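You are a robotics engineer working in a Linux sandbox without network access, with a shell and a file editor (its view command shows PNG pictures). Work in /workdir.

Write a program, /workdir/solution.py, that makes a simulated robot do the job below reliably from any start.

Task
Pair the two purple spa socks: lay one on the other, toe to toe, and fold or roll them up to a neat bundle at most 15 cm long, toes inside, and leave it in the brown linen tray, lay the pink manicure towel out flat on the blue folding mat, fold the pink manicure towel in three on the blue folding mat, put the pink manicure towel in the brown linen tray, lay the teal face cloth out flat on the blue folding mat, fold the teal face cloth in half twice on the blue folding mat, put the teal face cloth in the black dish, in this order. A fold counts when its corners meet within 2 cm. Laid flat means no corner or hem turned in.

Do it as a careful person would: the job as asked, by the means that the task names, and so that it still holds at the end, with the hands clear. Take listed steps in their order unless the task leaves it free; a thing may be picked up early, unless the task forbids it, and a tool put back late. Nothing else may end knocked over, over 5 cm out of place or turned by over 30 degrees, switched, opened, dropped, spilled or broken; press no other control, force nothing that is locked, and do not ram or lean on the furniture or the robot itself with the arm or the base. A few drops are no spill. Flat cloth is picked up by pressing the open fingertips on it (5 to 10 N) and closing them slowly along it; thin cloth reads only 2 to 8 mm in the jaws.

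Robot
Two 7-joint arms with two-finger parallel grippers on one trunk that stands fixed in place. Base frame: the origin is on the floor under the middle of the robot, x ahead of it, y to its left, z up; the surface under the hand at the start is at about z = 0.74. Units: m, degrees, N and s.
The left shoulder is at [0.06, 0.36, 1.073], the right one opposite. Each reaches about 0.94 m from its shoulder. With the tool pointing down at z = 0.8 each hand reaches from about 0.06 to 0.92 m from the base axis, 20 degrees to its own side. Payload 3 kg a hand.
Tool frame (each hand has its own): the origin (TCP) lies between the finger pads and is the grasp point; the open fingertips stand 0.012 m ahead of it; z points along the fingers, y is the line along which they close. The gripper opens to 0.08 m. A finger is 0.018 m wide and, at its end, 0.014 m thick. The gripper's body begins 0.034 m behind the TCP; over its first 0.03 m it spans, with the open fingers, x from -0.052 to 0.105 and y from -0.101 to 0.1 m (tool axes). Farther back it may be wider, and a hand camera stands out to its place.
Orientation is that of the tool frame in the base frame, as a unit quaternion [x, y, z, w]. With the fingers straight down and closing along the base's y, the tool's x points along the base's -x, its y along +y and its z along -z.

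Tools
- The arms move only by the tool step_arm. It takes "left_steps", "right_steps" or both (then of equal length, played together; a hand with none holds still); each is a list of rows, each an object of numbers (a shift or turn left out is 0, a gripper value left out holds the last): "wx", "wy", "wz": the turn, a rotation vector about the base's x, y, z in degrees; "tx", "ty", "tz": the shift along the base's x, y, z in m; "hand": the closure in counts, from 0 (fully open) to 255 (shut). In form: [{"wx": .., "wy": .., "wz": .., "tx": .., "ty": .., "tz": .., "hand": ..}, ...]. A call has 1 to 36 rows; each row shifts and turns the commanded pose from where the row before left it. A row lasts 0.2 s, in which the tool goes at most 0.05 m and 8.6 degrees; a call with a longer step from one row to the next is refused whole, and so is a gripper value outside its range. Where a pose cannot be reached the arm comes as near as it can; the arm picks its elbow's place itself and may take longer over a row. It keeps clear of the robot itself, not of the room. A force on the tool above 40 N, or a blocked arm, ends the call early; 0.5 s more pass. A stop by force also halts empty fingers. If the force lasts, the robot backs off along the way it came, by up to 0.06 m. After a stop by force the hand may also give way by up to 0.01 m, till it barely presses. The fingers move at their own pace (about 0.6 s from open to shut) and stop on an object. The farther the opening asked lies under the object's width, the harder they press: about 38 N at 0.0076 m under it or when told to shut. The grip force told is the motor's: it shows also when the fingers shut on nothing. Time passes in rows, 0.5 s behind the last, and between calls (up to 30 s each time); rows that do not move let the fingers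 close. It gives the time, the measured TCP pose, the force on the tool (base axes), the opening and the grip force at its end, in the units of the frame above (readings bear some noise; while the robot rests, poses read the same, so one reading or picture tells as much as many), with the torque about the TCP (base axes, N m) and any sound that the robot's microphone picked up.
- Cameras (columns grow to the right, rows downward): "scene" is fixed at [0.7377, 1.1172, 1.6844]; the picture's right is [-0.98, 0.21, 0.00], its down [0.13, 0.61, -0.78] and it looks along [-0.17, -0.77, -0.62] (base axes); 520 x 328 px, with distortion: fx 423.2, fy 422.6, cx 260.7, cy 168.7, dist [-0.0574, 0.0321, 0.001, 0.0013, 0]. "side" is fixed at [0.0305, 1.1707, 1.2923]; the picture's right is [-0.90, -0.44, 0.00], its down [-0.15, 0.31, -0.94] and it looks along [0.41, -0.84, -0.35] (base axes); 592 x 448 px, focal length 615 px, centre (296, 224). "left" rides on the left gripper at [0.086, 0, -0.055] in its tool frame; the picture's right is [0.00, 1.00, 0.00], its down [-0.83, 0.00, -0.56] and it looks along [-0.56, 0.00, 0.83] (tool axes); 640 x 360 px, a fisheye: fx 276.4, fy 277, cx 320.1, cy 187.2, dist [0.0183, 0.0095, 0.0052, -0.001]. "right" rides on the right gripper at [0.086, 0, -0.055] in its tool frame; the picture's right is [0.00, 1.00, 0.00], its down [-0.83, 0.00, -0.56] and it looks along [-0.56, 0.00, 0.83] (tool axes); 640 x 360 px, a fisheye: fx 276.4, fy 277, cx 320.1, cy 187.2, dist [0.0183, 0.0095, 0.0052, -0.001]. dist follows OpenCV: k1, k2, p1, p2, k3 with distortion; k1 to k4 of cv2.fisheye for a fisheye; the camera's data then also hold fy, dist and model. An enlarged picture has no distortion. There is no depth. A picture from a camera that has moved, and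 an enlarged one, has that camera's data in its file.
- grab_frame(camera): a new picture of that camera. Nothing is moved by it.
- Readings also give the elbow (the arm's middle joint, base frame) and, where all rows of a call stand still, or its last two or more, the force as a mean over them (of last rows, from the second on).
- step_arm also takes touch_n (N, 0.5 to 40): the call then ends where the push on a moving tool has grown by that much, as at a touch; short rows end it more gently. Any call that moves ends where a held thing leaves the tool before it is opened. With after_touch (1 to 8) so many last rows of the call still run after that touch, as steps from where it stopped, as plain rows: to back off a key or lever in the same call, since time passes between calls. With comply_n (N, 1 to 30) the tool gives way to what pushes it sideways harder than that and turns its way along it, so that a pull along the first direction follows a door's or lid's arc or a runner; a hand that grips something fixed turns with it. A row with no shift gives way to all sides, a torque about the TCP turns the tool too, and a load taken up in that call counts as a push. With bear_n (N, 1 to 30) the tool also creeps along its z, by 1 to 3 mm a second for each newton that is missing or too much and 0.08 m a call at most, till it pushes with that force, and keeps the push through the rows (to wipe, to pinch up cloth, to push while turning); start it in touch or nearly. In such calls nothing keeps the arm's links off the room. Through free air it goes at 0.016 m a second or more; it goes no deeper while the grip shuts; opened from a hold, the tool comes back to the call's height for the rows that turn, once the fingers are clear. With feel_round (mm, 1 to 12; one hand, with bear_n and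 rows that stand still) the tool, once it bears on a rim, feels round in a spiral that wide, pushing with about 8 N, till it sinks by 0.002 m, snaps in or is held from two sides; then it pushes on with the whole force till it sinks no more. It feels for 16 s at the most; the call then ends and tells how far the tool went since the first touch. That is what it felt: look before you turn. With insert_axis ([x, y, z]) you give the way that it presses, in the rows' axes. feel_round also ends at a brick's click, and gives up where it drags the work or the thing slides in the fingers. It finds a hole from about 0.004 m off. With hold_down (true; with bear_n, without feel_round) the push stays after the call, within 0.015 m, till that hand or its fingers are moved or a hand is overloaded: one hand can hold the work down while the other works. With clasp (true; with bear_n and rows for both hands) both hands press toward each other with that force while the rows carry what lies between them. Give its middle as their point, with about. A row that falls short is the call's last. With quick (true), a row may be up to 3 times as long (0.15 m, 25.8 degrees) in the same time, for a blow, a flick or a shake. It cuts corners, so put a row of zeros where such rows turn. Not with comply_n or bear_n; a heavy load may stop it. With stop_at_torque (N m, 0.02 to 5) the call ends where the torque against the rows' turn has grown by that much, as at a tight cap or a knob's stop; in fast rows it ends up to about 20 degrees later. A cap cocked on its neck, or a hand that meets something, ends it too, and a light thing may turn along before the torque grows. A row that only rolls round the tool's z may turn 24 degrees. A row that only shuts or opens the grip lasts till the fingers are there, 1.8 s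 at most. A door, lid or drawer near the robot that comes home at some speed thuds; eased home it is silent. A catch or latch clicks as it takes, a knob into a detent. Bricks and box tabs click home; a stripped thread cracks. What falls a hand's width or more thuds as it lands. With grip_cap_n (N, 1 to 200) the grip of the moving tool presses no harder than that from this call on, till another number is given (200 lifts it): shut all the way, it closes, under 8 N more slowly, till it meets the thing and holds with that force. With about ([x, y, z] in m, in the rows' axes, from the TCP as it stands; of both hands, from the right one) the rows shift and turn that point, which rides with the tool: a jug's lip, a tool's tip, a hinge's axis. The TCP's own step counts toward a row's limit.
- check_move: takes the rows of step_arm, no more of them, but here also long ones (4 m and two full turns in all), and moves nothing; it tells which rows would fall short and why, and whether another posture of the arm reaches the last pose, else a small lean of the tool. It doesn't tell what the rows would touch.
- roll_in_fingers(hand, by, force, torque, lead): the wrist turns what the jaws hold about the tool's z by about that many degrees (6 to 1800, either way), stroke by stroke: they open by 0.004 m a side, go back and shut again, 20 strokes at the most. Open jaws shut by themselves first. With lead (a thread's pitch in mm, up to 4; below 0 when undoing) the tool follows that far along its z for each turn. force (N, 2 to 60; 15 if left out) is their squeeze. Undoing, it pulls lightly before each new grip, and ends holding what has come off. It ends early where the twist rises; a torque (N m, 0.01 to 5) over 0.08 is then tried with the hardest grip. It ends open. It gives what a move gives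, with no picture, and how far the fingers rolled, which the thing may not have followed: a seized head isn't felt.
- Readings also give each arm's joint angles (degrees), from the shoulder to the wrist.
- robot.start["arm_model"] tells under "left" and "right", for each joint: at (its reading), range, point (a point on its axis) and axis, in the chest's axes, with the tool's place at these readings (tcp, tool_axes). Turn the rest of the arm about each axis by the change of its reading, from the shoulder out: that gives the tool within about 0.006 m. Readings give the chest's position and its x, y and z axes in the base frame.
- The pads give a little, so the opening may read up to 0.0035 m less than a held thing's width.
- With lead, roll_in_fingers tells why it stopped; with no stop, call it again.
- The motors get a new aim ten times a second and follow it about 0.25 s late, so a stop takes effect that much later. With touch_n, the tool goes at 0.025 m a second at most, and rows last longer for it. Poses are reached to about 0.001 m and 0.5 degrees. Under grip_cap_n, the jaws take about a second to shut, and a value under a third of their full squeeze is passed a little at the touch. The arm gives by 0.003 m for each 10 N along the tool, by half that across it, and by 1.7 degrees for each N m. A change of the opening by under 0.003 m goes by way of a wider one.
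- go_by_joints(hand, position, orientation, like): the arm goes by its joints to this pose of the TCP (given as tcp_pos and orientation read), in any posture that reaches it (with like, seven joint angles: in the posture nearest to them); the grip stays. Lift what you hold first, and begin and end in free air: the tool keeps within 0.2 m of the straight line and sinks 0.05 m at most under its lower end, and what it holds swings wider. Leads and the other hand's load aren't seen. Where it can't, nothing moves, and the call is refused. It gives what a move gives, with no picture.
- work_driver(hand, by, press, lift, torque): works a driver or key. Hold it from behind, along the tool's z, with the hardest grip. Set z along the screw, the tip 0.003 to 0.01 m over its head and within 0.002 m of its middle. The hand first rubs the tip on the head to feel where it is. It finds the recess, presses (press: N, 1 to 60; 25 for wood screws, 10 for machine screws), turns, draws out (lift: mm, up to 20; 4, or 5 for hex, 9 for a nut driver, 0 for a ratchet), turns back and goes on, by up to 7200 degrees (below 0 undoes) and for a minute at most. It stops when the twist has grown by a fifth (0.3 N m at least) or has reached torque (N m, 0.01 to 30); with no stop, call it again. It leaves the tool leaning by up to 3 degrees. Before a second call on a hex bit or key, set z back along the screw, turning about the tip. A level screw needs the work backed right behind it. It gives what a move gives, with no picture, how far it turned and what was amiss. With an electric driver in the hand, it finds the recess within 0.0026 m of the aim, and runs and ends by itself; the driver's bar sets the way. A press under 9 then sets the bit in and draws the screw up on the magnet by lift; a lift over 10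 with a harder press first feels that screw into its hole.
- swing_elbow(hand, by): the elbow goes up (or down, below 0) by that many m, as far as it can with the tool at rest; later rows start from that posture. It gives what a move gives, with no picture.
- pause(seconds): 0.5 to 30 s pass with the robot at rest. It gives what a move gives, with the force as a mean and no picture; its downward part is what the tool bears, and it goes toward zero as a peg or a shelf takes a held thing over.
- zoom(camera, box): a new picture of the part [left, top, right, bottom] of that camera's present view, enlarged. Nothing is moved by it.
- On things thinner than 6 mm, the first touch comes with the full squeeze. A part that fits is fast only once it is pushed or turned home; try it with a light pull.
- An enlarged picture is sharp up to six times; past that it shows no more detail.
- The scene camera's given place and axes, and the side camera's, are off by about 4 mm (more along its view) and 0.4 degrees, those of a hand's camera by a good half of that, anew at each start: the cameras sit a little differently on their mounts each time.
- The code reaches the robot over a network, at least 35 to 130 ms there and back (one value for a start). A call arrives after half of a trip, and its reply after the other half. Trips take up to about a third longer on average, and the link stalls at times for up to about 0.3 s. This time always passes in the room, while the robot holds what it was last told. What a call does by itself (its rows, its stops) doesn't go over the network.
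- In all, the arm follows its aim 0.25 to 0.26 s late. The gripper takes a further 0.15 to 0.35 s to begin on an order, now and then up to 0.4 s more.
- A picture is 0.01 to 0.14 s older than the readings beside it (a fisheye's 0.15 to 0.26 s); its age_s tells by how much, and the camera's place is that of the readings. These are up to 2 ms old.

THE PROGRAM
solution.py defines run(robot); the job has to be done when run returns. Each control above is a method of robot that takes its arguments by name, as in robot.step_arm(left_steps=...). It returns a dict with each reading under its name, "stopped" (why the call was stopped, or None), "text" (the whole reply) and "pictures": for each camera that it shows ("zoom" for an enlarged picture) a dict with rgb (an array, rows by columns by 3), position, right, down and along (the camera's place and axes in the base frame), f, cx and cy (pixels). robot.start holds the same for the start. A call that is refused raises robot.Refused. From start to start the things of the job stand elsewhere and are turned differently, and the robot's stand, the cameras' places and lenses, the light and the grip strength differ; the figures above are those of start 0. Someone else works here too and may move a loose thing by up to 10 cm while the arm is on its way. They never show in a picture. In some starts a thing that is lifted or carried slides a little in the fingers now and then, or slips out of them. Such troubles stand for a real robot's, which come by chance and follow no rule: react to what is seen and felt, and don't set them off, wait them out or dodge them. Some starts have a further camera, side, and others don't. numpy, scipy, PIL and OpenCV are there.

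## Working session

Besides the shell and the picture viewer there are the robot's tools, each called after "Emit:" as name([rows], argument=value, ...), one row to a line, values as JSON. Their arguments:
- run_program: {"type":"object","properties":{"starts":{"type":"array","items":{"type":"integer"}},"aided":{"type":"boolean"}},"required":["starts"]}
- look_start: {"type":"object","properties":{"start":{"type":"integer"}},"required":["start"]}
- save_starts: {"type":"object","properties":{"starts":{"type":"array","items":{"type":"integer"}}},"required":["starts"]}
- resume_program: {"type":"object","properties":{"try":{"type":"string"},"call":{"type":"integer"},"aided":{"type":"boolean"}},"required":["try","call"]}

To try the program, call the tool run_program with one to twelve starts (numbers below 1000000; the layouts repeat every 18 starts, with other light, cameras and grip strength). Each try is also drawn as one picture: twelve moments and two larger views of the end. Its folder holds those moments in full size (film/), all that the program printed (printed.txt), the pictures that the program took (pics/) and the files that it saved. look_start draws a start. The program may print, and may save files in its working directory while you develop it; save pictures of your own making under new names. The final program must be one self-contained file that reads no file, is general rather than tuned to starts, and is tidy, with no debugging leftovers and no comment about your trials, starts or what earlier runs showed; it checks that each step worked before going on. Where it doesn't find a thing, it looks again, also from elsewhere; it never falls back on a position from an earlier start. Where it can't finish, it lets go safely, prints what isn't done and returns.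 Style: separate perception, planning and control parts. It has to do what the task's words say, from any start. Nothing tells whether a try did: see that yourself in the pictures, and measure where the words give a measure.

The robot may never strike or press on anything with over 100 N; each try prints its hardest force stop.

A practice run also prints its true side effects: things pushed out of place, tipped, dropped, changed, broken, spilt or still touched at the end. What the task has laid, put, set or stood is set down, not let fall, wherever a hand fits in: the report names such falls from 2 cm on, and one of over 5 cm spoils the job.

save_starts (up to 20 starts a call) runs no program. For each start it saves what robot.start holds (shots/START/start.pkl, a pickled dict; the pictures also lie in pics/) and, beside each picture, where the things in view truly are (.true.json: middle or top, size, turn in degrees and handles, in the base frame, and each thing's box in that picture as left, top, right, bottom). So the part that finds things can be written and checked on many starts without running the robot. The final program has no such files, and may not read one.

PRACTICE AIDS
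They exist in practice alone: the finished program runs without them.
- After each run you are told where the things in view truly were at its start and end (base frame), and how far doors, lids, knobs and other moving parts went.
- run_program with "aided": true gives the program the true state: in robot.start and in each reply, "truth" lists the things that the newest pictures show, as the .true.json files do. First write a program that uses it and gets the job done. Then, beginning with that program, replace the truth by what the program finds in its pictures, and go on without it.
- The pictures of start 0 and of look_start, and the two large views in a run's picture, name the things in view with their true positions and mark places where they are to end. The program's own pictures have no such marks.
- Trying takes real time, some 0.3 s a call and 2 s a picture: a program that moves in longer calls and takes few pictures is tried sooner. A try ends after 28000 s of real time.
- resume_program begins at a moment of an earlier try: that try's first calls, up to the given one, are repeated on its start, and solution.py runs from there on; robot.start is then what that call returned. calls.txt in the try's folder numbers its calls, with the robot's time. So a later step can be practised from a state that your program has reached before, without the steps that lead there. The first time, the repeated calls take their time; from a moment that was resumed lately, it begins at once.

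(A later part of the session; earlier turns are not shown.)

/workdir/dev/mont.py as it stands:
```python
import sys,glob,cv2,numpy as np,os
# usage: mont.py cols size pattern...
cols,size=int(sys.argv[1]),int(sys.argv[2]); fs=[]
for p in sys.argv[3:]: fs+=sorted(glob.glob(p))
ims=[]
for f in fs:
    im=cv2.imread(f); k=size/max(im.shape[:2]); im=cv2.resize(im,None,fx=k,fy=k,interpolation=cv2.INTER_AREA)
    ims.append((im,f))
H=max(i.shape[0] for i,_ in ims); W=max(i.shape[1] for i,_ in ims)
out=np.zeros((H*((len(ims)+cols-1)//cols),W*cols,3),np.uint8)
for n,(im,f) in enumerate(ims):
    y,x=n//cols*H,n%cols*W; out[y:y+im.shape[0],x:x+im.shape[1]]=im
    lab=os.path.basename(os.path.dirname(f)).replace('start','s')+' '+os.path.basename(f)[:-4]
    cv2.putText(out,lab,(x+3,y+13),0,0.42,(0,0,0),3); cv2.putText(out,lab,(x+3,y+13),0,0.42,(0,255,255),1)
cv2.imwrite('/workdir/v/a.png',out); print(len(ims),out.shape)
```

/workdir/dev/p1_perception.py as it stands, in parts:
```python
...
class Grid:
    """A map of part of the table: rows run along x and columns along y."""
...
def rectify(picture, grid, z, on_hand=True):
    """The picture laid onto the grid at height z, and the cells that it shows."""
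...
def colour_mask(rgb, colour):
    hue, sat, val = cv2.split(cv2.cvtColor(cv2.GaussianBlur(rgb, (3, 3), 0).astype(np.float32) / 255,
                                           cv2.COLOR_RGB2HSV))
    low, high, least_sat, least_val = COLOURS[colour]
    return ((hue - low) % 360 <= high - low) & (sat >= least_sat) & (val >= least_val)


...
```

Emit:
run_program(starts=[0,1,2,3,5,6,7,9,10,12,13,17], aided=true)

```text
start 0: the program ran to its end; ended at 62 s after 32 calls; force stops 0; side effects: none; picture: runs/004_start0/film.png
truly, at the start (base frame, m): brown linen tray top [0.469, -0.494, 0.744], turned 6.0 degrees; purple spa sock middle [0.521, 0.444, 0.743]; purple spa sock middle [0.52, 0.319, 0.743]; pink manicure towel middle [0.761, 0.143, 0.763]; blue folding mat top [0.48, -0.03, 0.743], turned -90.0 degrees; teal face cloth middle [0.805, -0.108, 0.759]; black dish top [0.798, -0.37, 0.744], turned 60.0 degrees; brown linen tray middle [0.469, -0.494, 0.755], turned 6.0 degrees; black dish middle [0.798, -0.37, 0.752], turned 60.0 degrees
truly, at the end (base frame, m): brown linen tray top [0.469, -0.494, 0.744], turned 6.0 degrees; purple spa sock middle [0.521, 0.444, 0.743]; purple spa sock middle [0.52, 0.319, 0.743]; pink manicure towel middle [0.483, -0.048, 0.753]; blue folding mat top [0.48, -0.03, 0.743], turned -90.0 degrees; teal face cloth middle [0.805, -0.108, 0.759]; black dish top [0.798, -0.37, 0.744], turned 60.0 degrees; brown linen tray middle [0.469, -0.494, 0.755], turned 6.0 degrees

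start 1: the program ran to its end; ended at 77 s after 34 calls; force stops 0; side effects: none; picture: runs/004_start1/film.png
truly, at the start (base frame, m): brown linen tray top [0.425, -0.445, 0.744], turned -90.0 degrees; purple spa sock middle [0.471, 0.444, 0.743]; purple spa sock middle [0.469, 0.319, 0.743]; pink manicure towel middle [0.711, 0.144, 0.763]; blue folding mat top [0.43, -0.03, 0.743], turned -90.0 degrees; teal face cloth middle [0.704, -0.082, 0.758]; black dish top [0.79, -0.332, 0.744], turned 136.0 degrees; black dish middle [0.79, -0.332, 0.752], turned 136.0 degrees; brown linen tray middle [0.425, -0.445, 0.755], turned -90.0 degrees
truly, at the end (base frame, m): brown linen tray top [0.425, -0.445, 0.744], turned -90.0 degrees; purple spa sock middle [0.471, 0.444, 0.743]; purple spa sock middle [0.469, 0.319, 0.743]; pink manicure towel middle [0.711, 0.144, 0.763]; blue folding mat top [0.43, -0.03, 0.743], turned -90.0 degrees; teal face cloth middle [0.436, -0.057, 0.753]; black dish top [0.79, -0.332, 0.744], turned 136.0 degrees

start 2: the program ran to its end; ended at 78 s after 34 calls; force stops 0; side effects: none; picture: runs/004_start2/film.png
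truly, at the start (base frame, m): brown linen tray top [0.457, -0.391, 0.744], turned -179.0 degrees; purple spa sock middle [0.521, 0.494, 0.743]; purple spa sock middle [0.519, 0.369, 0.743]; pink manicure towel middle [0.818, 0.236, 0.762]; blue folding mat top [0.48, 0.02, 0.743], turned -90.0 degrees; teal face cloth middle [0.793, -0.073, 0.757]; black dish top [0.815, -0.354, 0.744], turned -90.0 degrees; brown linen tray middle [0.457, -0.391, 0.755], turned -179.0 degrees
truly, at the end (base frame, m): brown linen tray top [0.457, -0.391, 0.744], turned -179.0 degrees; purple spa sock middle [0.521, 0.494, 0.743]; purple spa sock middle [0.519, 0.369, 0.743]; pink manicure towel middle [0.482, 0.025, 0.755]; blue folding mat top [0.48, 0.02, 0.743], turned -90.0 degrees; teal face cloth middle [0.793, -0.073, 0.757]; black dish top [0.815, -0.354, 0.744], turned -90.0 degrees; brown linen tray middle [0.457, -0.391, 0.755], turned -179.0 degrees

start 3: the program ran to its end; ended at 81 s after 34 calls; force stops 0; side effects: none; picture: runs/004_start3/film.png
truly, at the start (base frame, m): brown linen tray top [0.425, -0.545, 0.744], turned -90.0 degrees; purple spa sock middle [0.471, 0.344, 0.743]; purple spa sock middle [0.469, 0.219, 0.743]; pink manicure towel middle [0.711, 0.044, 0.763]; blue folding mat top [0.43, -0.13, 0.743], turned -90.0 degrees; teal face cloth middle [0.718, -0.185, 0.757]; black dish top [0.782, -0.42, 0.744], turned 93.0 degrees; brown linen tray middle [0.425, -0.545, 0.755], turned -90.0 degrees; black dish middle [0.782, -0.42, 0.752], turned 93.0 degrees
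truly, at the end (base frame, m): brown linen tray top [0.425, -0.545, 0.744], turned -90.0 degrees; purple spa sock middle [0.471, 0.344, 0.743]; purple spa sock middle [0.469, 0.219, 0.743]; pink manicure towel middle [0.711, 0.044, 0.763]; blue folding mat top [0.43, -0.13, 0.743], turned -90.0 degrees; teal face cloth middle [0.451, -0.172, 0.751]; black dish top [0.782, -0.42, 0.744], turned 93.0 degrees

start 5: the program ran to its end; ended at 65 s after 34 calls; force stops 0; side effects: none; picture: runs/004_start5/film.png
truly, at the start (base frame, m): brown linen tray top [0.425, -0.445, 0.744], turned -90.0 degrees; purple spa sock middle [0.471, 0.444, 0.743]; purple spa sock middle [0.469, 0.319, 0.743]; pink manicure towel middle [0.711, 0.144, 0.763]; blue folding mat top [0.43, -0.03, 0.743], turned -90.0 degrees; teal face cloth middle [0.73, -0.114, 0.758]; black dish top [0.754, -0.412, 0.744], turned -109.0 degrees; brown linen tray middle [0.425, -0.445, 0.755], turned -90.0 degrees
truly, at the end (base frame, m): brown linen tray top [0.425, -0.445, 0.744], turned -90.0 degrees; purple spa sock middle [0.471, 0.444, 0.743]; purple spa sock middle [0.469, 0.319, 0.743]; pink manicure towel middle [0.711, 0.144, 0.763]; blue folding mat top [0.43, -0.03, 0.743], turned -90.0 degrees; teal face cloth middle [0.429, -0.045, 0.754]; black dish top [0.754, -0.412, 0.744], turned -109.0 degrees

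start 6: the program ran to its end; ended at 62 s after 32 calls; force stops 1, the hardest at 40 N; side effects: none; picture: runs/004_start6/film.png
truly, at the start (base frame, m): brown linen tray top [0.425, -0.445, 0.744], turned -90.0 degrees; purple spa sock middle [0.471, 0.444, 0.743]; purple spa sock middle [0.47, 0.319, 0.743]; pink manicure towel middle [0.766, 0.172, 0.763]; blue folding mat top [0.43, -0.03, 0.743], turned -90.0 degrees; teal face cloth middle [0.714, -0.106, 0.758]; black dish top [0.792, -0.381, 0.744], turned -144.0 degrees; brown linen tray middle [0.425, -0.445, 0.755], turned -90.0 degrees; black dish middle [0.792, -0.381, 0.752], turned -144.0 degrees
truly, at the end (base frame, m): brown linen tray top [0.425, -0.45, 0.744], turned -90.0 degrees; purple spa sock middle [0.471, 0.444, 0.743]; purple spa sock middle [0.47, 0.319, 0.743]; pink manicure towel middle [0.434, -0.074, 0.754]; blue folding mat top [0.43, -0.03, 0.743], turned -90.0 degrees; teal face cloth middle [0.714, -0.106, 0.758]; black dish top [0.792, -0.381, 0.744], turned -144.0 degrees; brown linen tray middle [0.425, -0.45, 0.755], turned -90.0 degrees

start 7: the program ran to its end; ended at 71 s after 34 calls; force stops 0; side effects: none; picture: runs/004_start7/film.png
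truly, at the start (base frame, m): brown linen tray top [0.432, -0.414, 0.744], turned -180.0 degrees; purple spa sock middle [0.521, 0.494, 0.743]; purple spa sock middle [0.519, 0.369, 0.743]; pink manicure towel middle [0.761, 0.194, 0.763]; blue folding mat top [0.48, 0.02, 0.743], turned -90.0 degrees; teal face cloth middle [0.754, -0.056, 0.757]; black dish top [0.804, -0.343, 0.744], turned 165.0 degrees; black dish middle [0.804, -0.343, 0.752], turned 165.0 degrees; brown linen tray middle [0.432, -0.414, 0.755], turned -180.0 degrees
truly, at the end (base frame, m): brown linen tray top [0.432, -0.414, 0.744], turned -180.0 degrees; purple spa sock middle [0.521, 0.494, 0.743]; purple spa sock middle [0.519, 0.369, 0.743]; pink manicure towel middle [0.761, 0.194, 0.763]; blue folding mat top [0.48, 0.02, 0.743], turned -90.0 degrees; teal face cloth middle [0.476, -0.008, 0.755]; black dish top [0.804, -0.343, 0.744], turned 165.0 degrees

start 9: the program crashed; ended at 31 s after 20 calls; force stops 0; side effects: none; picture: runs/004_start9/film.png
truly, at the start (base frame, m): brown linen tray top [0.425, -0.445, 0.744], turned -90.0 degrees; purple spa sock middle [0.471, 0.444, 0.743]; purple spa sock middle [0.47, 0.319, 0.743]; pink manicure towel middle [0.773, 0.175, 0.762]; blue folding mat top [0.43, -0.03, 0.743], turned -90.0 degrees; teal face cloth middle [0.775, -0.064, 0.757]; black dish top [0.725, -0.402, 0.744], turned 14.0 degrees; brown linen tray middle [0.425, -0.445, 0.755], turned -90.0 degrees
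truly, at the end (base frame, m): brown linen tray top [0.425, -0.445, 0.744], turned -90.0 degrees; purple spa sock middle [0.471, 0.444, 0.743]; purple spa sock middle [0.47, 0.319, 0.743]; pink manicure towel middle [0.773, 0.175, 0.762]; blue folding mat top [0.43, -0.03, 0.743], turned -90.0 degrees; teal face cloth middle [0.776, -0.063, 0.755]; black dish top [0.725, -0.402, 0.744], turned 14.0 degrees
Traceback (most recent call last):
  File "solution.py", line 413, in run
    sh=blobs(colour_mask(rgb,col),g,0.004)[0]; T=tips(sh)
       ~~~~~~~~~~~~~~~~~~~~~~~~~~~~~~~~~~~^^^
IndexError: list index out of range

start 10: the program ran to its end; ended at 60 s after 30 calls; force stops 0; side effects: none; picture: runs/004_start10/film.png
truly, at the start (base frame, m): brown linen tray top [0.397, -0.439, 0.744], turned 4.0 degrees; purple spa sock middle [0.471, 0.494, 0.743]; purple spa sock middle [0.47, 0.369, 0.743]; pink manicure towel middle [0.764, 0.185, 0.762]; blue folding mat top [0.43, 0.02, 0.743], turned -90.0 degrees; teal face cloth middle [0.718, -0.036, 0.757]; black dish top [0.719, -0.265, 0.744], turned 98.0 degrees; black dish middle [0.719, -0.265, 0.752], turned 98.0 degrees; brown linen tray middle [0.397, -0.439, 0.755], turned 4.0 degrees
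truly, at the end (base frame, m): brown linen tray top [0.397, -0.439, 0.744], turned 4.0 degrees; purple spa sock middle [0.471, 0.494, 0.743]; purple spa sock middle [0.47, 0.369, 0.743]; pink manicure towel middle [0.416, 0.023, 0.753]; blue folding mat top [0.43, 0.02, 0.743], turned -90.0 degrees; teal face cloth middle [0.718, -0.036, 0.756]; black dish top [0.719, -0.265, 0.744], turned 98.0 degrees; brown linen tray middle [0.397, -0.439, 0.755], turned 4.0 degrees

start 12: the program ran to its end; ended at 70 s after 32 calls; force stops 0; side effects: none; picture: runs/004_start12/film.png
truly, at the start (base frame, m): brown linen tray top [0.425, -0.495, 0.744], turned -90.0 degrees; purple spa sock middle [0.471, 0.394, 0.743]; purple spa sock middle [0.469, 0.269, 0.743]; pink manicure towel middle [0.77, 0.108, 0.763]; blue folding mat top [0.43, -0.08, 0.743], turned -90.0 degrees; teal face cloth middle [0.763, -0.182, 0.757]; black dish top [0.756, -0.463, 0.744], turned -158.0 degrees; brown linen tray middle [0.425, -0.495, 0.755], turned -90.0 degrees; black dish middle [0.756, -0.463, 0.752], turned -158.0 degrees
truly, at the end (base frame, m): brown linen tray top [0.425, -0.495, 0.744], turned -90.0 degrees; purple spa sock middle [0.471, 0.394, 0.743]; purple spa sock middle [0.469, 0.269, 0.743]; pink manicure towel middle [0.425, -0.068, 0.754]; blue folding mat top [0.43, -0.08, 0.743], turned -90.0 degrees; teal face cloth middle [0.763, -0.182, 0.757]; black dish top [0.756, -0.463, 0.744], turned -158.0 degrees; brown linen tray middle [0.425, -0.495, 0.755], turned -90.0 degrees

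start 13: the program ran to its end; ended at 67 s after 34 calls; force stops 0; side effects: none; picture: runs/004_start13/film.png
truly, at the start (base frame, m): brown linen tray top [0.481, -0.552, 0.744], turned -92.0 degrees; purple spa sock middle [0.521, 0.394, 0.743]; purple spa sock middle [0.52, 0.269, 0.743]; pink manicure towel middle [0.761, 0.093, 0.763]; blue folding mat top [0.48, -0.08, 0.743], turned -90.0 degrees; teal face cloth middle [0.771, -0.164, 0.757]; black dish top [0.843, -0.431, 0.744], turned -9.0 degrees; brown linen tray middle [0.481, -0.552, 0.755], turned -92.0 degrees; black dish middle [0.843, -0.431, 0.752], turned -9.0 degrees
truly, at the end (base frame, m): brown linen tray top [0.481, -0.552, 0.744], turned -92.0 degrees; purple spa sock middle [0.521, 0.394, 0.743]; purple spa sock middle [0.52, 0.269, 0.743]; pink manicure towel middle [0.761, 0.093, 0.763]; blue folding mat top [0.48, -0.08, 0.743], turned -90.0 degrees; teal face cloth middle [0.482, -0.131, 0.753]; black dish top [0.843, -0.431, 0.744], turned -9.0 degrees

start 17: the program ran to its end; ended at 65 s after 34 calls; force stops 0; side effects: none; picture: runs/004_start17/film.png
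truly, at the start (base frame, m): brown linen tray top [0.425, -0.495, 0.744], turned -90.0 degrees; purple spa sock middle [0.471, 0.394, 0.743]; purple spa sock middle [0.47, 0.269, 0.743]; pink manicure towel middle [0.758, 0.119, 0.761]; blue folding mat top [0.43, -0.08, 0.743], turned -90.0 degrees; teal face cloth middle [0.72, -0.129, 0.756]; black dish top [0.739, -0.41, 0.744], turned -70.0 degrees; brown linen tray middle [0.425, -0.495, 0.755], turned -90.0 degrees; black dish middle [0.739, -0.41, 0.752], turned -70.0 degrees
truly, at the end (base frame, m): brown linen tray top [0.425, -0.495, 0.744], turned -90.0 degrees; purple spa sock middle [0.471, 0.394, 0.743]; purple spa sock middle [0.47, 0.269, 0.743]; pink manicure towel middle [0.758, 0.119, 0.761]; blue folding mat top [0.43, -0.08, 0.743], turned -90.0 degrees; teal face cloth middle [0.429, -0.113, 0.751]; black dish top [0.739, -0.41, 0.744], turned -70.0 degrees
```

```bash
cd /workdir; sort -k3 -n /tmp/mem.txt | tail -1; cat runs/004_start0/log.txt; tail -qn1 runs/004*/log.txt; grep -h -E "short|stopped" runs/004*/log.txt | cut -c1-200; ls -l --time-style=full-iso runs/004*/d001* | cut -c40-; python3 dev/mont.py 8 240 'runs/004*/m*.png'
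```

```text
Mem:            3987        1049        2840          13         315        2938
[3|4s] short {'left': array([-0.043,  0.001,  0.01 ]), 'right': array([ 0.001,  0.001, -0.001])} clock: 3.2
left_tcp_pos: [0.7544, 0.1936, 1.005]
left_orientation: [-0.001, 0.984, 0.0, -0.178]
left_wrist_force: [0.7, 0.3, -0.1]
left_wrist_torque: [0.0, -0.01, -0.03]
left_opening: 0.0797
left_grip_force: 0.0
left_joint angles: [11.3, 61.4, 2.4, 29.4, 2.5, 109.2, 13.4]
left_elbow: [0.3689, 0.2931
[5|8s] short {'left': array([-0.043,  0.099,  0.01 ]), 'right': array([-0.001, -0.   ,  0.   ])} clock: 4.9
left_tcp_pos: [0.7543, 0.1923, 1.005]
left_orientation: [-0.001, 0.984, 0.0, -0.177]
left_wrist_force: [0.5, 0.2, -0.2]
left_wrist_torque: [-0.03, 0.01, -0.03]
left_opening: 0.0797
left_grip_force: 0.1
left_joint angles: [11.4, 60.8, 2.4, 30.6, 2.5, 108.6, 13.5]
left_elbow: [0.372, 0.2962
[5|10s] pic 1 pink0
[11|21s] pinch {'left': (array([0.7085, 0.0553, 0.7622]), 0.0065, 9.1)}
[24|60s] short {'left': array([ 0.003,  0.01 , -0.009]), 'right': array([-0.   ,  0.   , -0.001])} clock: 24.2
left_tcp_pos: [0.5392, 0.0299, 1.0661]
left_orientation: [-0.001, 0.978, -0.002, -0.208]
left_wrist_force: [-0.3, -0.9, 0.1]
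left_wrist_torque: [0.04, 0.02, -0.02]
left_opening: 0.0792
left_grip_force: 0.0
left_joint angles: [28.2, 19.1, 2.5, 91.5, 11.4, 90.1, 28.6]
left_elbow: [0.2172, 
[26|67s] pic 2 pink1
[36|102s] pinch {'left': (array([ 0.5145, -0.2185,  0.7609]), 0.0067, 8.0)}
[50|173s] pic 3 pink2
[56|190s] pinch {'left': (array([ 0.4913, -0.2325,  0.7582]), 0.0, 6.2)}
[62|213s] pic 4 pink3
[62|213s] pic 4 pink3
[77|231s] pic 4 teal3
[60|221s] pic 4 pink3
[70|228s] pic 4 pink3
[67|203s] pic 4 teal3
[65|197s] pic 4 teal3
[78|265s] pic 4 pink3
[81|243s] pic 4 teal3
[65|213s] pic 4 teal3
[62|215s] pic 4 pink3
[71|213s] pic 4 teal3
[31|70s] pic 3 teal2
[3|4s] short {'left': array([-0.043,  0.001,  0.01 ]), 'right': array([ 0.001,  0.001, -0.001])} clock: 3.2
[5|8s] short {'left': array([-0.043,  0.099,  0.01 ]), 'right': array([-0.001, -0.   ,  0.   ])} clock: 4.9
[24|60s] short {'left': array([ 0.003,  0.01 , -0.009]), 'right': array([-0.   ,  0.   , -0.001])} clock: 24.2
[4|8s] short {'right': array([-0.009, -0.096,  0.002]), 'left': array([-0.001, -0.   ,  0.001])} clock: 3.5
[2|5s] short {'left': array([-0.039,  0.003,  0.007]), 'right': array([ 0.001,  0.002, -0.   ])} clock: 2.5
[4|10s] short {'left': array([-0.037,  0.099,  0.008]), 'right': array([ 0.   ,  0.001, -0.   ])} clock: 3.5
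[2|3s] short {'left': array([-0.056,  0.007,  0.01 ]), 'right': array([ 0.021,  0.016, -0.01 ])} clock: 2.4
[3|7s] short {'left': array([-0.056,  0.107,  0.01 ]), 'right': array([ 0.013,  0.01 , -0.007])} clock: 3.4
[23|61s] short {'left': array([ 0.019,  0.025, -0.015])} clock: 22.8
[58|197s] stopped: stopped in row 3 (left hand): the held thing left the tool; the commanded pose is now the measured one
[2|3s] short {'right': array([-0.044, -0.007,  0.001]), 'left': array([ 0.031, -0.028, -0.012])} clock: 2.3
[3|6s] short {'right': array([-0.045, -0.106,  0.001]), 'left': array([ 0.02 , -0.02 , -0.007])} clock: 3.1
[4|7s] short {'right': array([-0.013, -0.094,  0.   ]), 'left': array([-0.   , -0.001,  0.   ])} clock: 3.6
[3|4s] short {'left': array([-0.074,  0.009,  0.009]), 'right': array([ 0.013,  0.048, -0.005])} clock: 2.6
[4|9s] short {'left': array([-0.074,  0.108,  0.009]), 'right': array([ 0.009,  0.03 , -0.002])} clock: 3.5
[4|6s] short {'right': array([-0.003, -0.101,  0.   ]), 'left': array([-0.001, -0.   ,  0.   ])} clock: 4.0
[3|3s] short {'right': array([-0.023, -0.005,  0.002]), 'left': array([-0.   , -0.003,  0.   ])} clock: 2.8
[4|6s] short {'right': array([-0.023, -0.103,  0.002]), 'left': array([ 0.   , -0.001, -0.   ])} clock: 3.6
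[3|5s] short {'left': array([-0.043, -0.002,  0.008]), 'right': array([ 0.   , -0.001, -0.   ])} clock: 2.9
[4|11s] short {'left': array([-0.043,  0.094,  0.008]), 'right': array([ 0.,  0., -0.])} clock: 3.8
[45|181s] stopped: stopped in row 16 (left hand): the held thing left the tool; the commanded pose is now the measured one
[53|200s] stopped: stopped in row 9 (left hand): the force on the tool passed its limit at 40 N (the readings are from after the stop); the commanded pose is now the measured one
[2|2s] short {'right': array([-0.041, -0.037,  0.009]), 'left': array([ 0.018, -0.036, -0.008])} clock: 2.3
[3|6s] short {'right': array([-0.041, -0.136,  0.009]), 'left': array([ 0.011, -0.023, -0.006])} clock: 3.2
[3|3s] short {'right': array([-0.069, -0.016,  0.016]), 'left': array([ 0.014, -0.033, -0.002])} clock: 2.6
[3|6s] short {'right': array([-0.069, -0.115,  0.016]), 'left': array([ 0.008, -0.023, -0.002])} clock: 3.4
[18|40s] short {'right': array([-0.044, -0.004, -0.05 ]), 'left': array([ 0.003, -0.007, -0.001])} clock: 18.3
[19|45s] short {'right': array([-0.044, -0.104, -0.049]), 'left': array([ 0.003, -0.006,  0.   ])} clock: 19.1
[20|51s] short {'right': array([-0.089, -0.125,  0.167])} clock: 20.2
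[26|58s] short {'right': array([-0.   , -0.001, -0.035])} clock: 25.9
2-21 16:11:45.297213930 +0000 runs/004_start0/d001_pink0.pkl
2-21 16:12:56.711904886 +0000 runs/004_start1/d001_teal0.pkl
2-21 16:13:03.841216637 +0000 runs/004_start10/d001_pink0.pkl
2-21 16:11:44.937213918 +0000 runs/004_start12/d001_pink0.pkl
2-21 16:11:43.925882508 +0000 runs/004_start13/d001_teal0.pkl
2-21 16:11:45.349213932 +0000 runs/004_start17/d001_teal0.pkl
2-21 16:12:59.701216495 +0000 runs/004_start2/d001_pink0.pkl
2-21 16:12:15.989214988 +0000 runs/004_start3/d001_teal0.pkl
2-21 16:12:19.985215126 +0000 runs/004_start5/d001_teal0.pkl
2-21 16:13:03.601325427 +0000 runs/004_start6/d001_pink0.pkl
2-21 16:12:19.493622437 +0000 runs/004_start7/d001_teal0.pkl
2-21 16:12:17.849215052 +0000 runs/004_start9/d001_teal0.pkl
47 (1356, 1920, 3)
```

View /workdir/v/a.png

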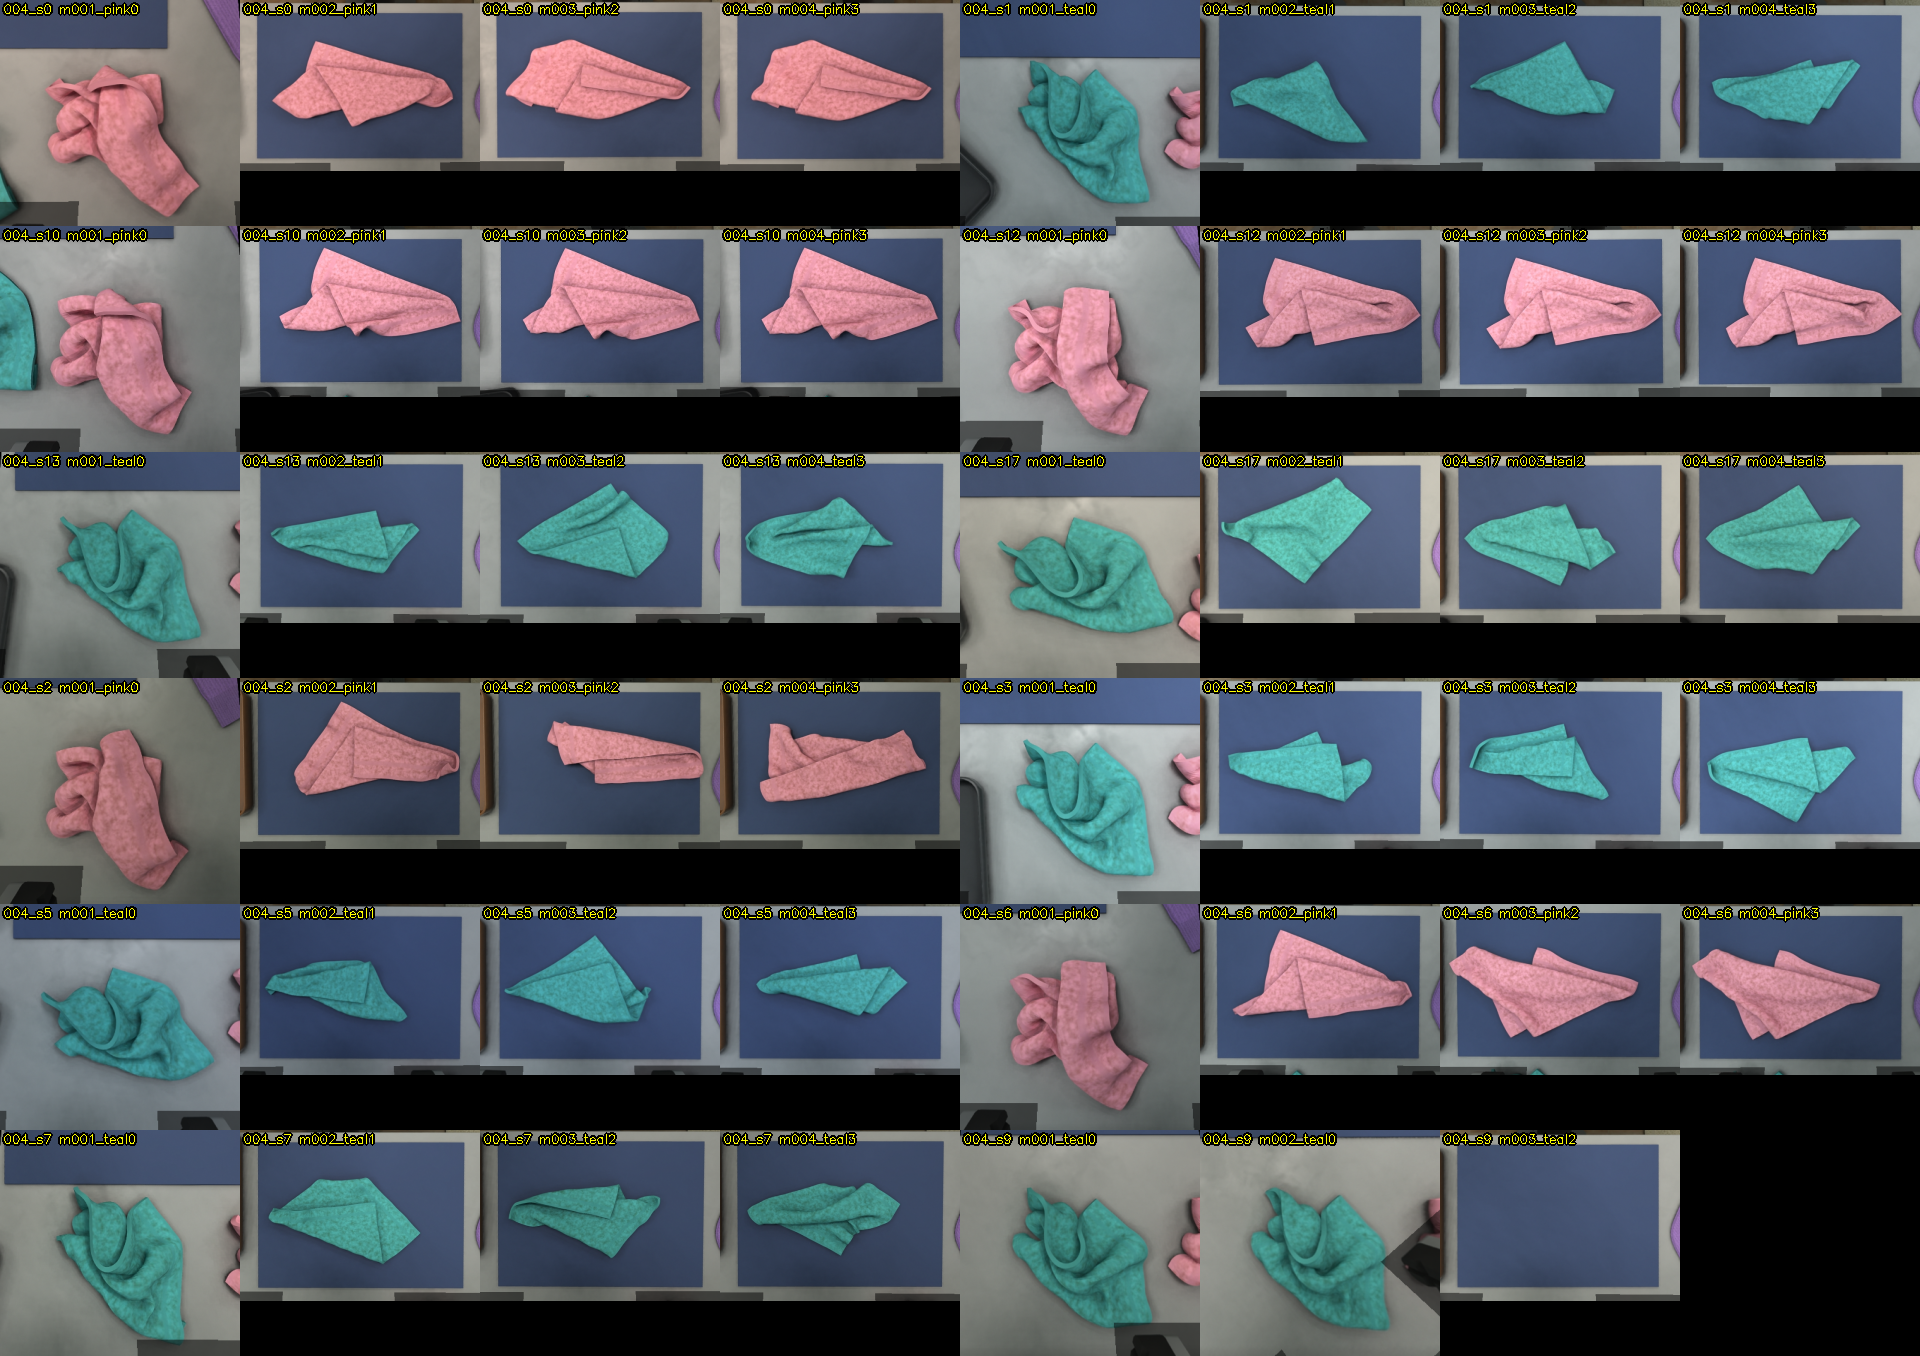

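```bash
cd /workdir; grep -h -A0 "pinch" runs/004*/log.txt | cut -c1-90 | awk '{printf "%s ", $(NF-1)} END {print ""}'; grep -v -E "^(left|right)" runs/004_start6/log.txt | cut -c1-150 | tail -8; cat runs/004_start0/calls.txt | tr '\n' ';'
```

```text
0.0065, -- 0.0067, -- 0.0, -- 0.0063, -- 0.0064, -- 0.0074, -- 0.0065, -- 0.0002, -- 0.0001, -- 0.0074, -- 0.0, -- 0.0054, -- 0.007, -- 0.0028, -- 0.0052, -- 0.0076, -- 0.0035, -- 0.0028, -- 0.0081, -- 0.006, -- 0.0075, -- 0.008, -- 0.0064, -- 0.0059, -- 0.005, -- 0.0047, -- 0.0024, -- 0.0061, -- 0.0073, -- 0.0002, -- 0.0064, -- 0.0034, -- 0.0086, -- 0.0001, -- 0.0, 
[15|62s] pinch {'left': (array([0.702 , 0.0968, 0.7611]), 0.0061, 6.4)}
[29|130s] pic 2 pink1
[38|159s] pinch {'left': (array([ 0.477 , -0.2127,  0.7615]), 0.0073, 7.0)}
[45|181s] stopped: stopped in row 16 (left hand): the held thing left the tool; the commanded pose is now the measured one
[50|197s] pic 3 pink2
[53|200s] stopped: stopped in row 9 (left hand): the force on the tool passed its limit at 40 N (the readings are from after the stop); the commanded 
[56|203s] pinch {'left': (array([ 0.3718, -0.2707,  0.7794]), 0.0002, -0.2)}
[62|215s] pic 4 pink3
1 3.2 s step_arm;2 3.3 s zoom;3 4.9 s step_arm;4 5.0 s zoom;5 7.5 s step_arm;6 10.7 s step_arm;7 14.4 s step_arm;8 18.6 s step_arm;9 21.3 s step_arm;10 22.3 s step_arm;11 24.2 s step_arm;12 24.3 s zoom;13 25.5 s step_arm;14 25.6 s zoom;15 28.0 s step_arm;16 35.6 s step_arm;17 39.3 s step_arm;18 43.3 s step_arm;19 45.8 s step_arm;20 46.7 s step_arm;21 48.5 s step_arm;22 48.6 s zoom;23 49.8 s step_arm;24 49.9 s zoom;25 52.3 s step_arm;26 55.5 s step_arm;27 57.6 s step_arm;28 58.7 s step_arm;29 60.9 s step_arm;30 61.1 s zoom;31 62.3 s step_arm;32 62.4 s zoom;
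```

```bash
cd /workdir/dev && cat > lib.py <<'EOF'
import os
exec(''.join(open('/workdir/dev/'+f).read() for f in ['p0_head.py','devlib.py','p1_perception.py','p2_planning.py','p3_control.py']+(['p4_job.py'] if os.path.exists('/workdir/dev/p4_job.py') else [])))
import glob
def note(*a): print(*a)
def show(ims,cols,name='a'):
    H=max(i.shape[0] for i in ims); W=max(i.shape[1] for i in ims)
    out=np.zeros((H*((len(ims)+cols-1)//cols),W*cols,3),np.uint8)
    for n,im in enumerate(ims): out[n//cols*H:n//cols*H+im.shape[0],n%cols*W:n%cols*W+im.shape[1]]=im
    cv2.imwrite('/workdir/v/%s.png'%name,out[...,::-1]); print(out.shape)
def heat(h,lo,hi):
    return cv2.applyColorMap(np.uint8(np.clip((h-lo)/(hi-lo),0,1)*255),cv2.COLORMAP_TURBO)[...,::-1].copy()
EOF
cat > t1.py <<'EOF'
from lib import *
def sweep(pics,g,zs,win=2.0):
    best=np.full(g.shape,9,np.float32); cost=[]
    for z in zs:
        ims=[]
        for p in pics:
            a=rectify(p,g,z,False)[0].astype(np.float32).sum(2); a=np.log(a+30)
            a=cv2.GaussianBlur(a,(0,0),0.6)-cv2.GaussianBlur(a,(0,0),3); ims.append(a)
        B=lambda x:cv2.GaussianBlur(x,(0,0),win)
        cost.append(B((ims[0]-ims[1])**2)/(B(ims[0]**2+ims[1]**2)+1e-5))
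    cost=np.array(cost); i=np.clip(cost.argmin(0),1,len(zs)-2)
    c0,c1,c2=(np.take_along_axis(cost,(i+k)[None],0)[0] for k in(-1,0,1))
    return zs[i]+np.clip(0.5*(c0-c2)/(c0+c2-2*c1+1e-6),-1,1)*(zs[1]-zs[0]),c1
ims=[]
for f in ['004_start0/d002_pink1','004_start12/d002_pink1','004_start13/d003_teal2','004_start7/d002_teal1']:
    pics,c,half=pickle.load(open('../runs/'+f+'.pkl','rb')); g=Grid(c,np.array([0.14,0.24]),0.001)
    print(pics[0]['f'],pics[0]['rgb'].shape,pics[0]['position'],pics[1]['position'])
    t=time.time(); h,c1=sweep(pics,g,np.arange(0.735,0.80,0.002)); print(time.time()-t)
    rgb=rectify(pics[0],g,0.75)[0]; m=colour_mask(rgb,f[-5:-1]); hm=heat(h,0.74,0.78); hm[~m]//=4
    ims+=[rgb,hm,heat(c1,0,0.5)]
show(ims,3)
EOF
python3 t1.py
```

```text
391.8 (640, 640, 3) [0.4832 0.0304 1.1494] [ 0.4816 -0.0806  1.1601]
1.8570587635040283
400.1 (640, 640, 3) [ 0.4319 -0.0295  1.1575] [ 0.4337 -0.1276  1.1567]
1.2843351364135742
405.6 (640, 640, 3) [ 0.4797 -0.1276  1.1596] [ 0.4801 -0.0277  1.1604]
1.206045150756836
400.6 (640, 640, 3) [ 0.4766 -0.0316  1.1562] [0.4784 0.0681 1.156 ]
1.4238190650939941
(1120, 1440, 3)
```

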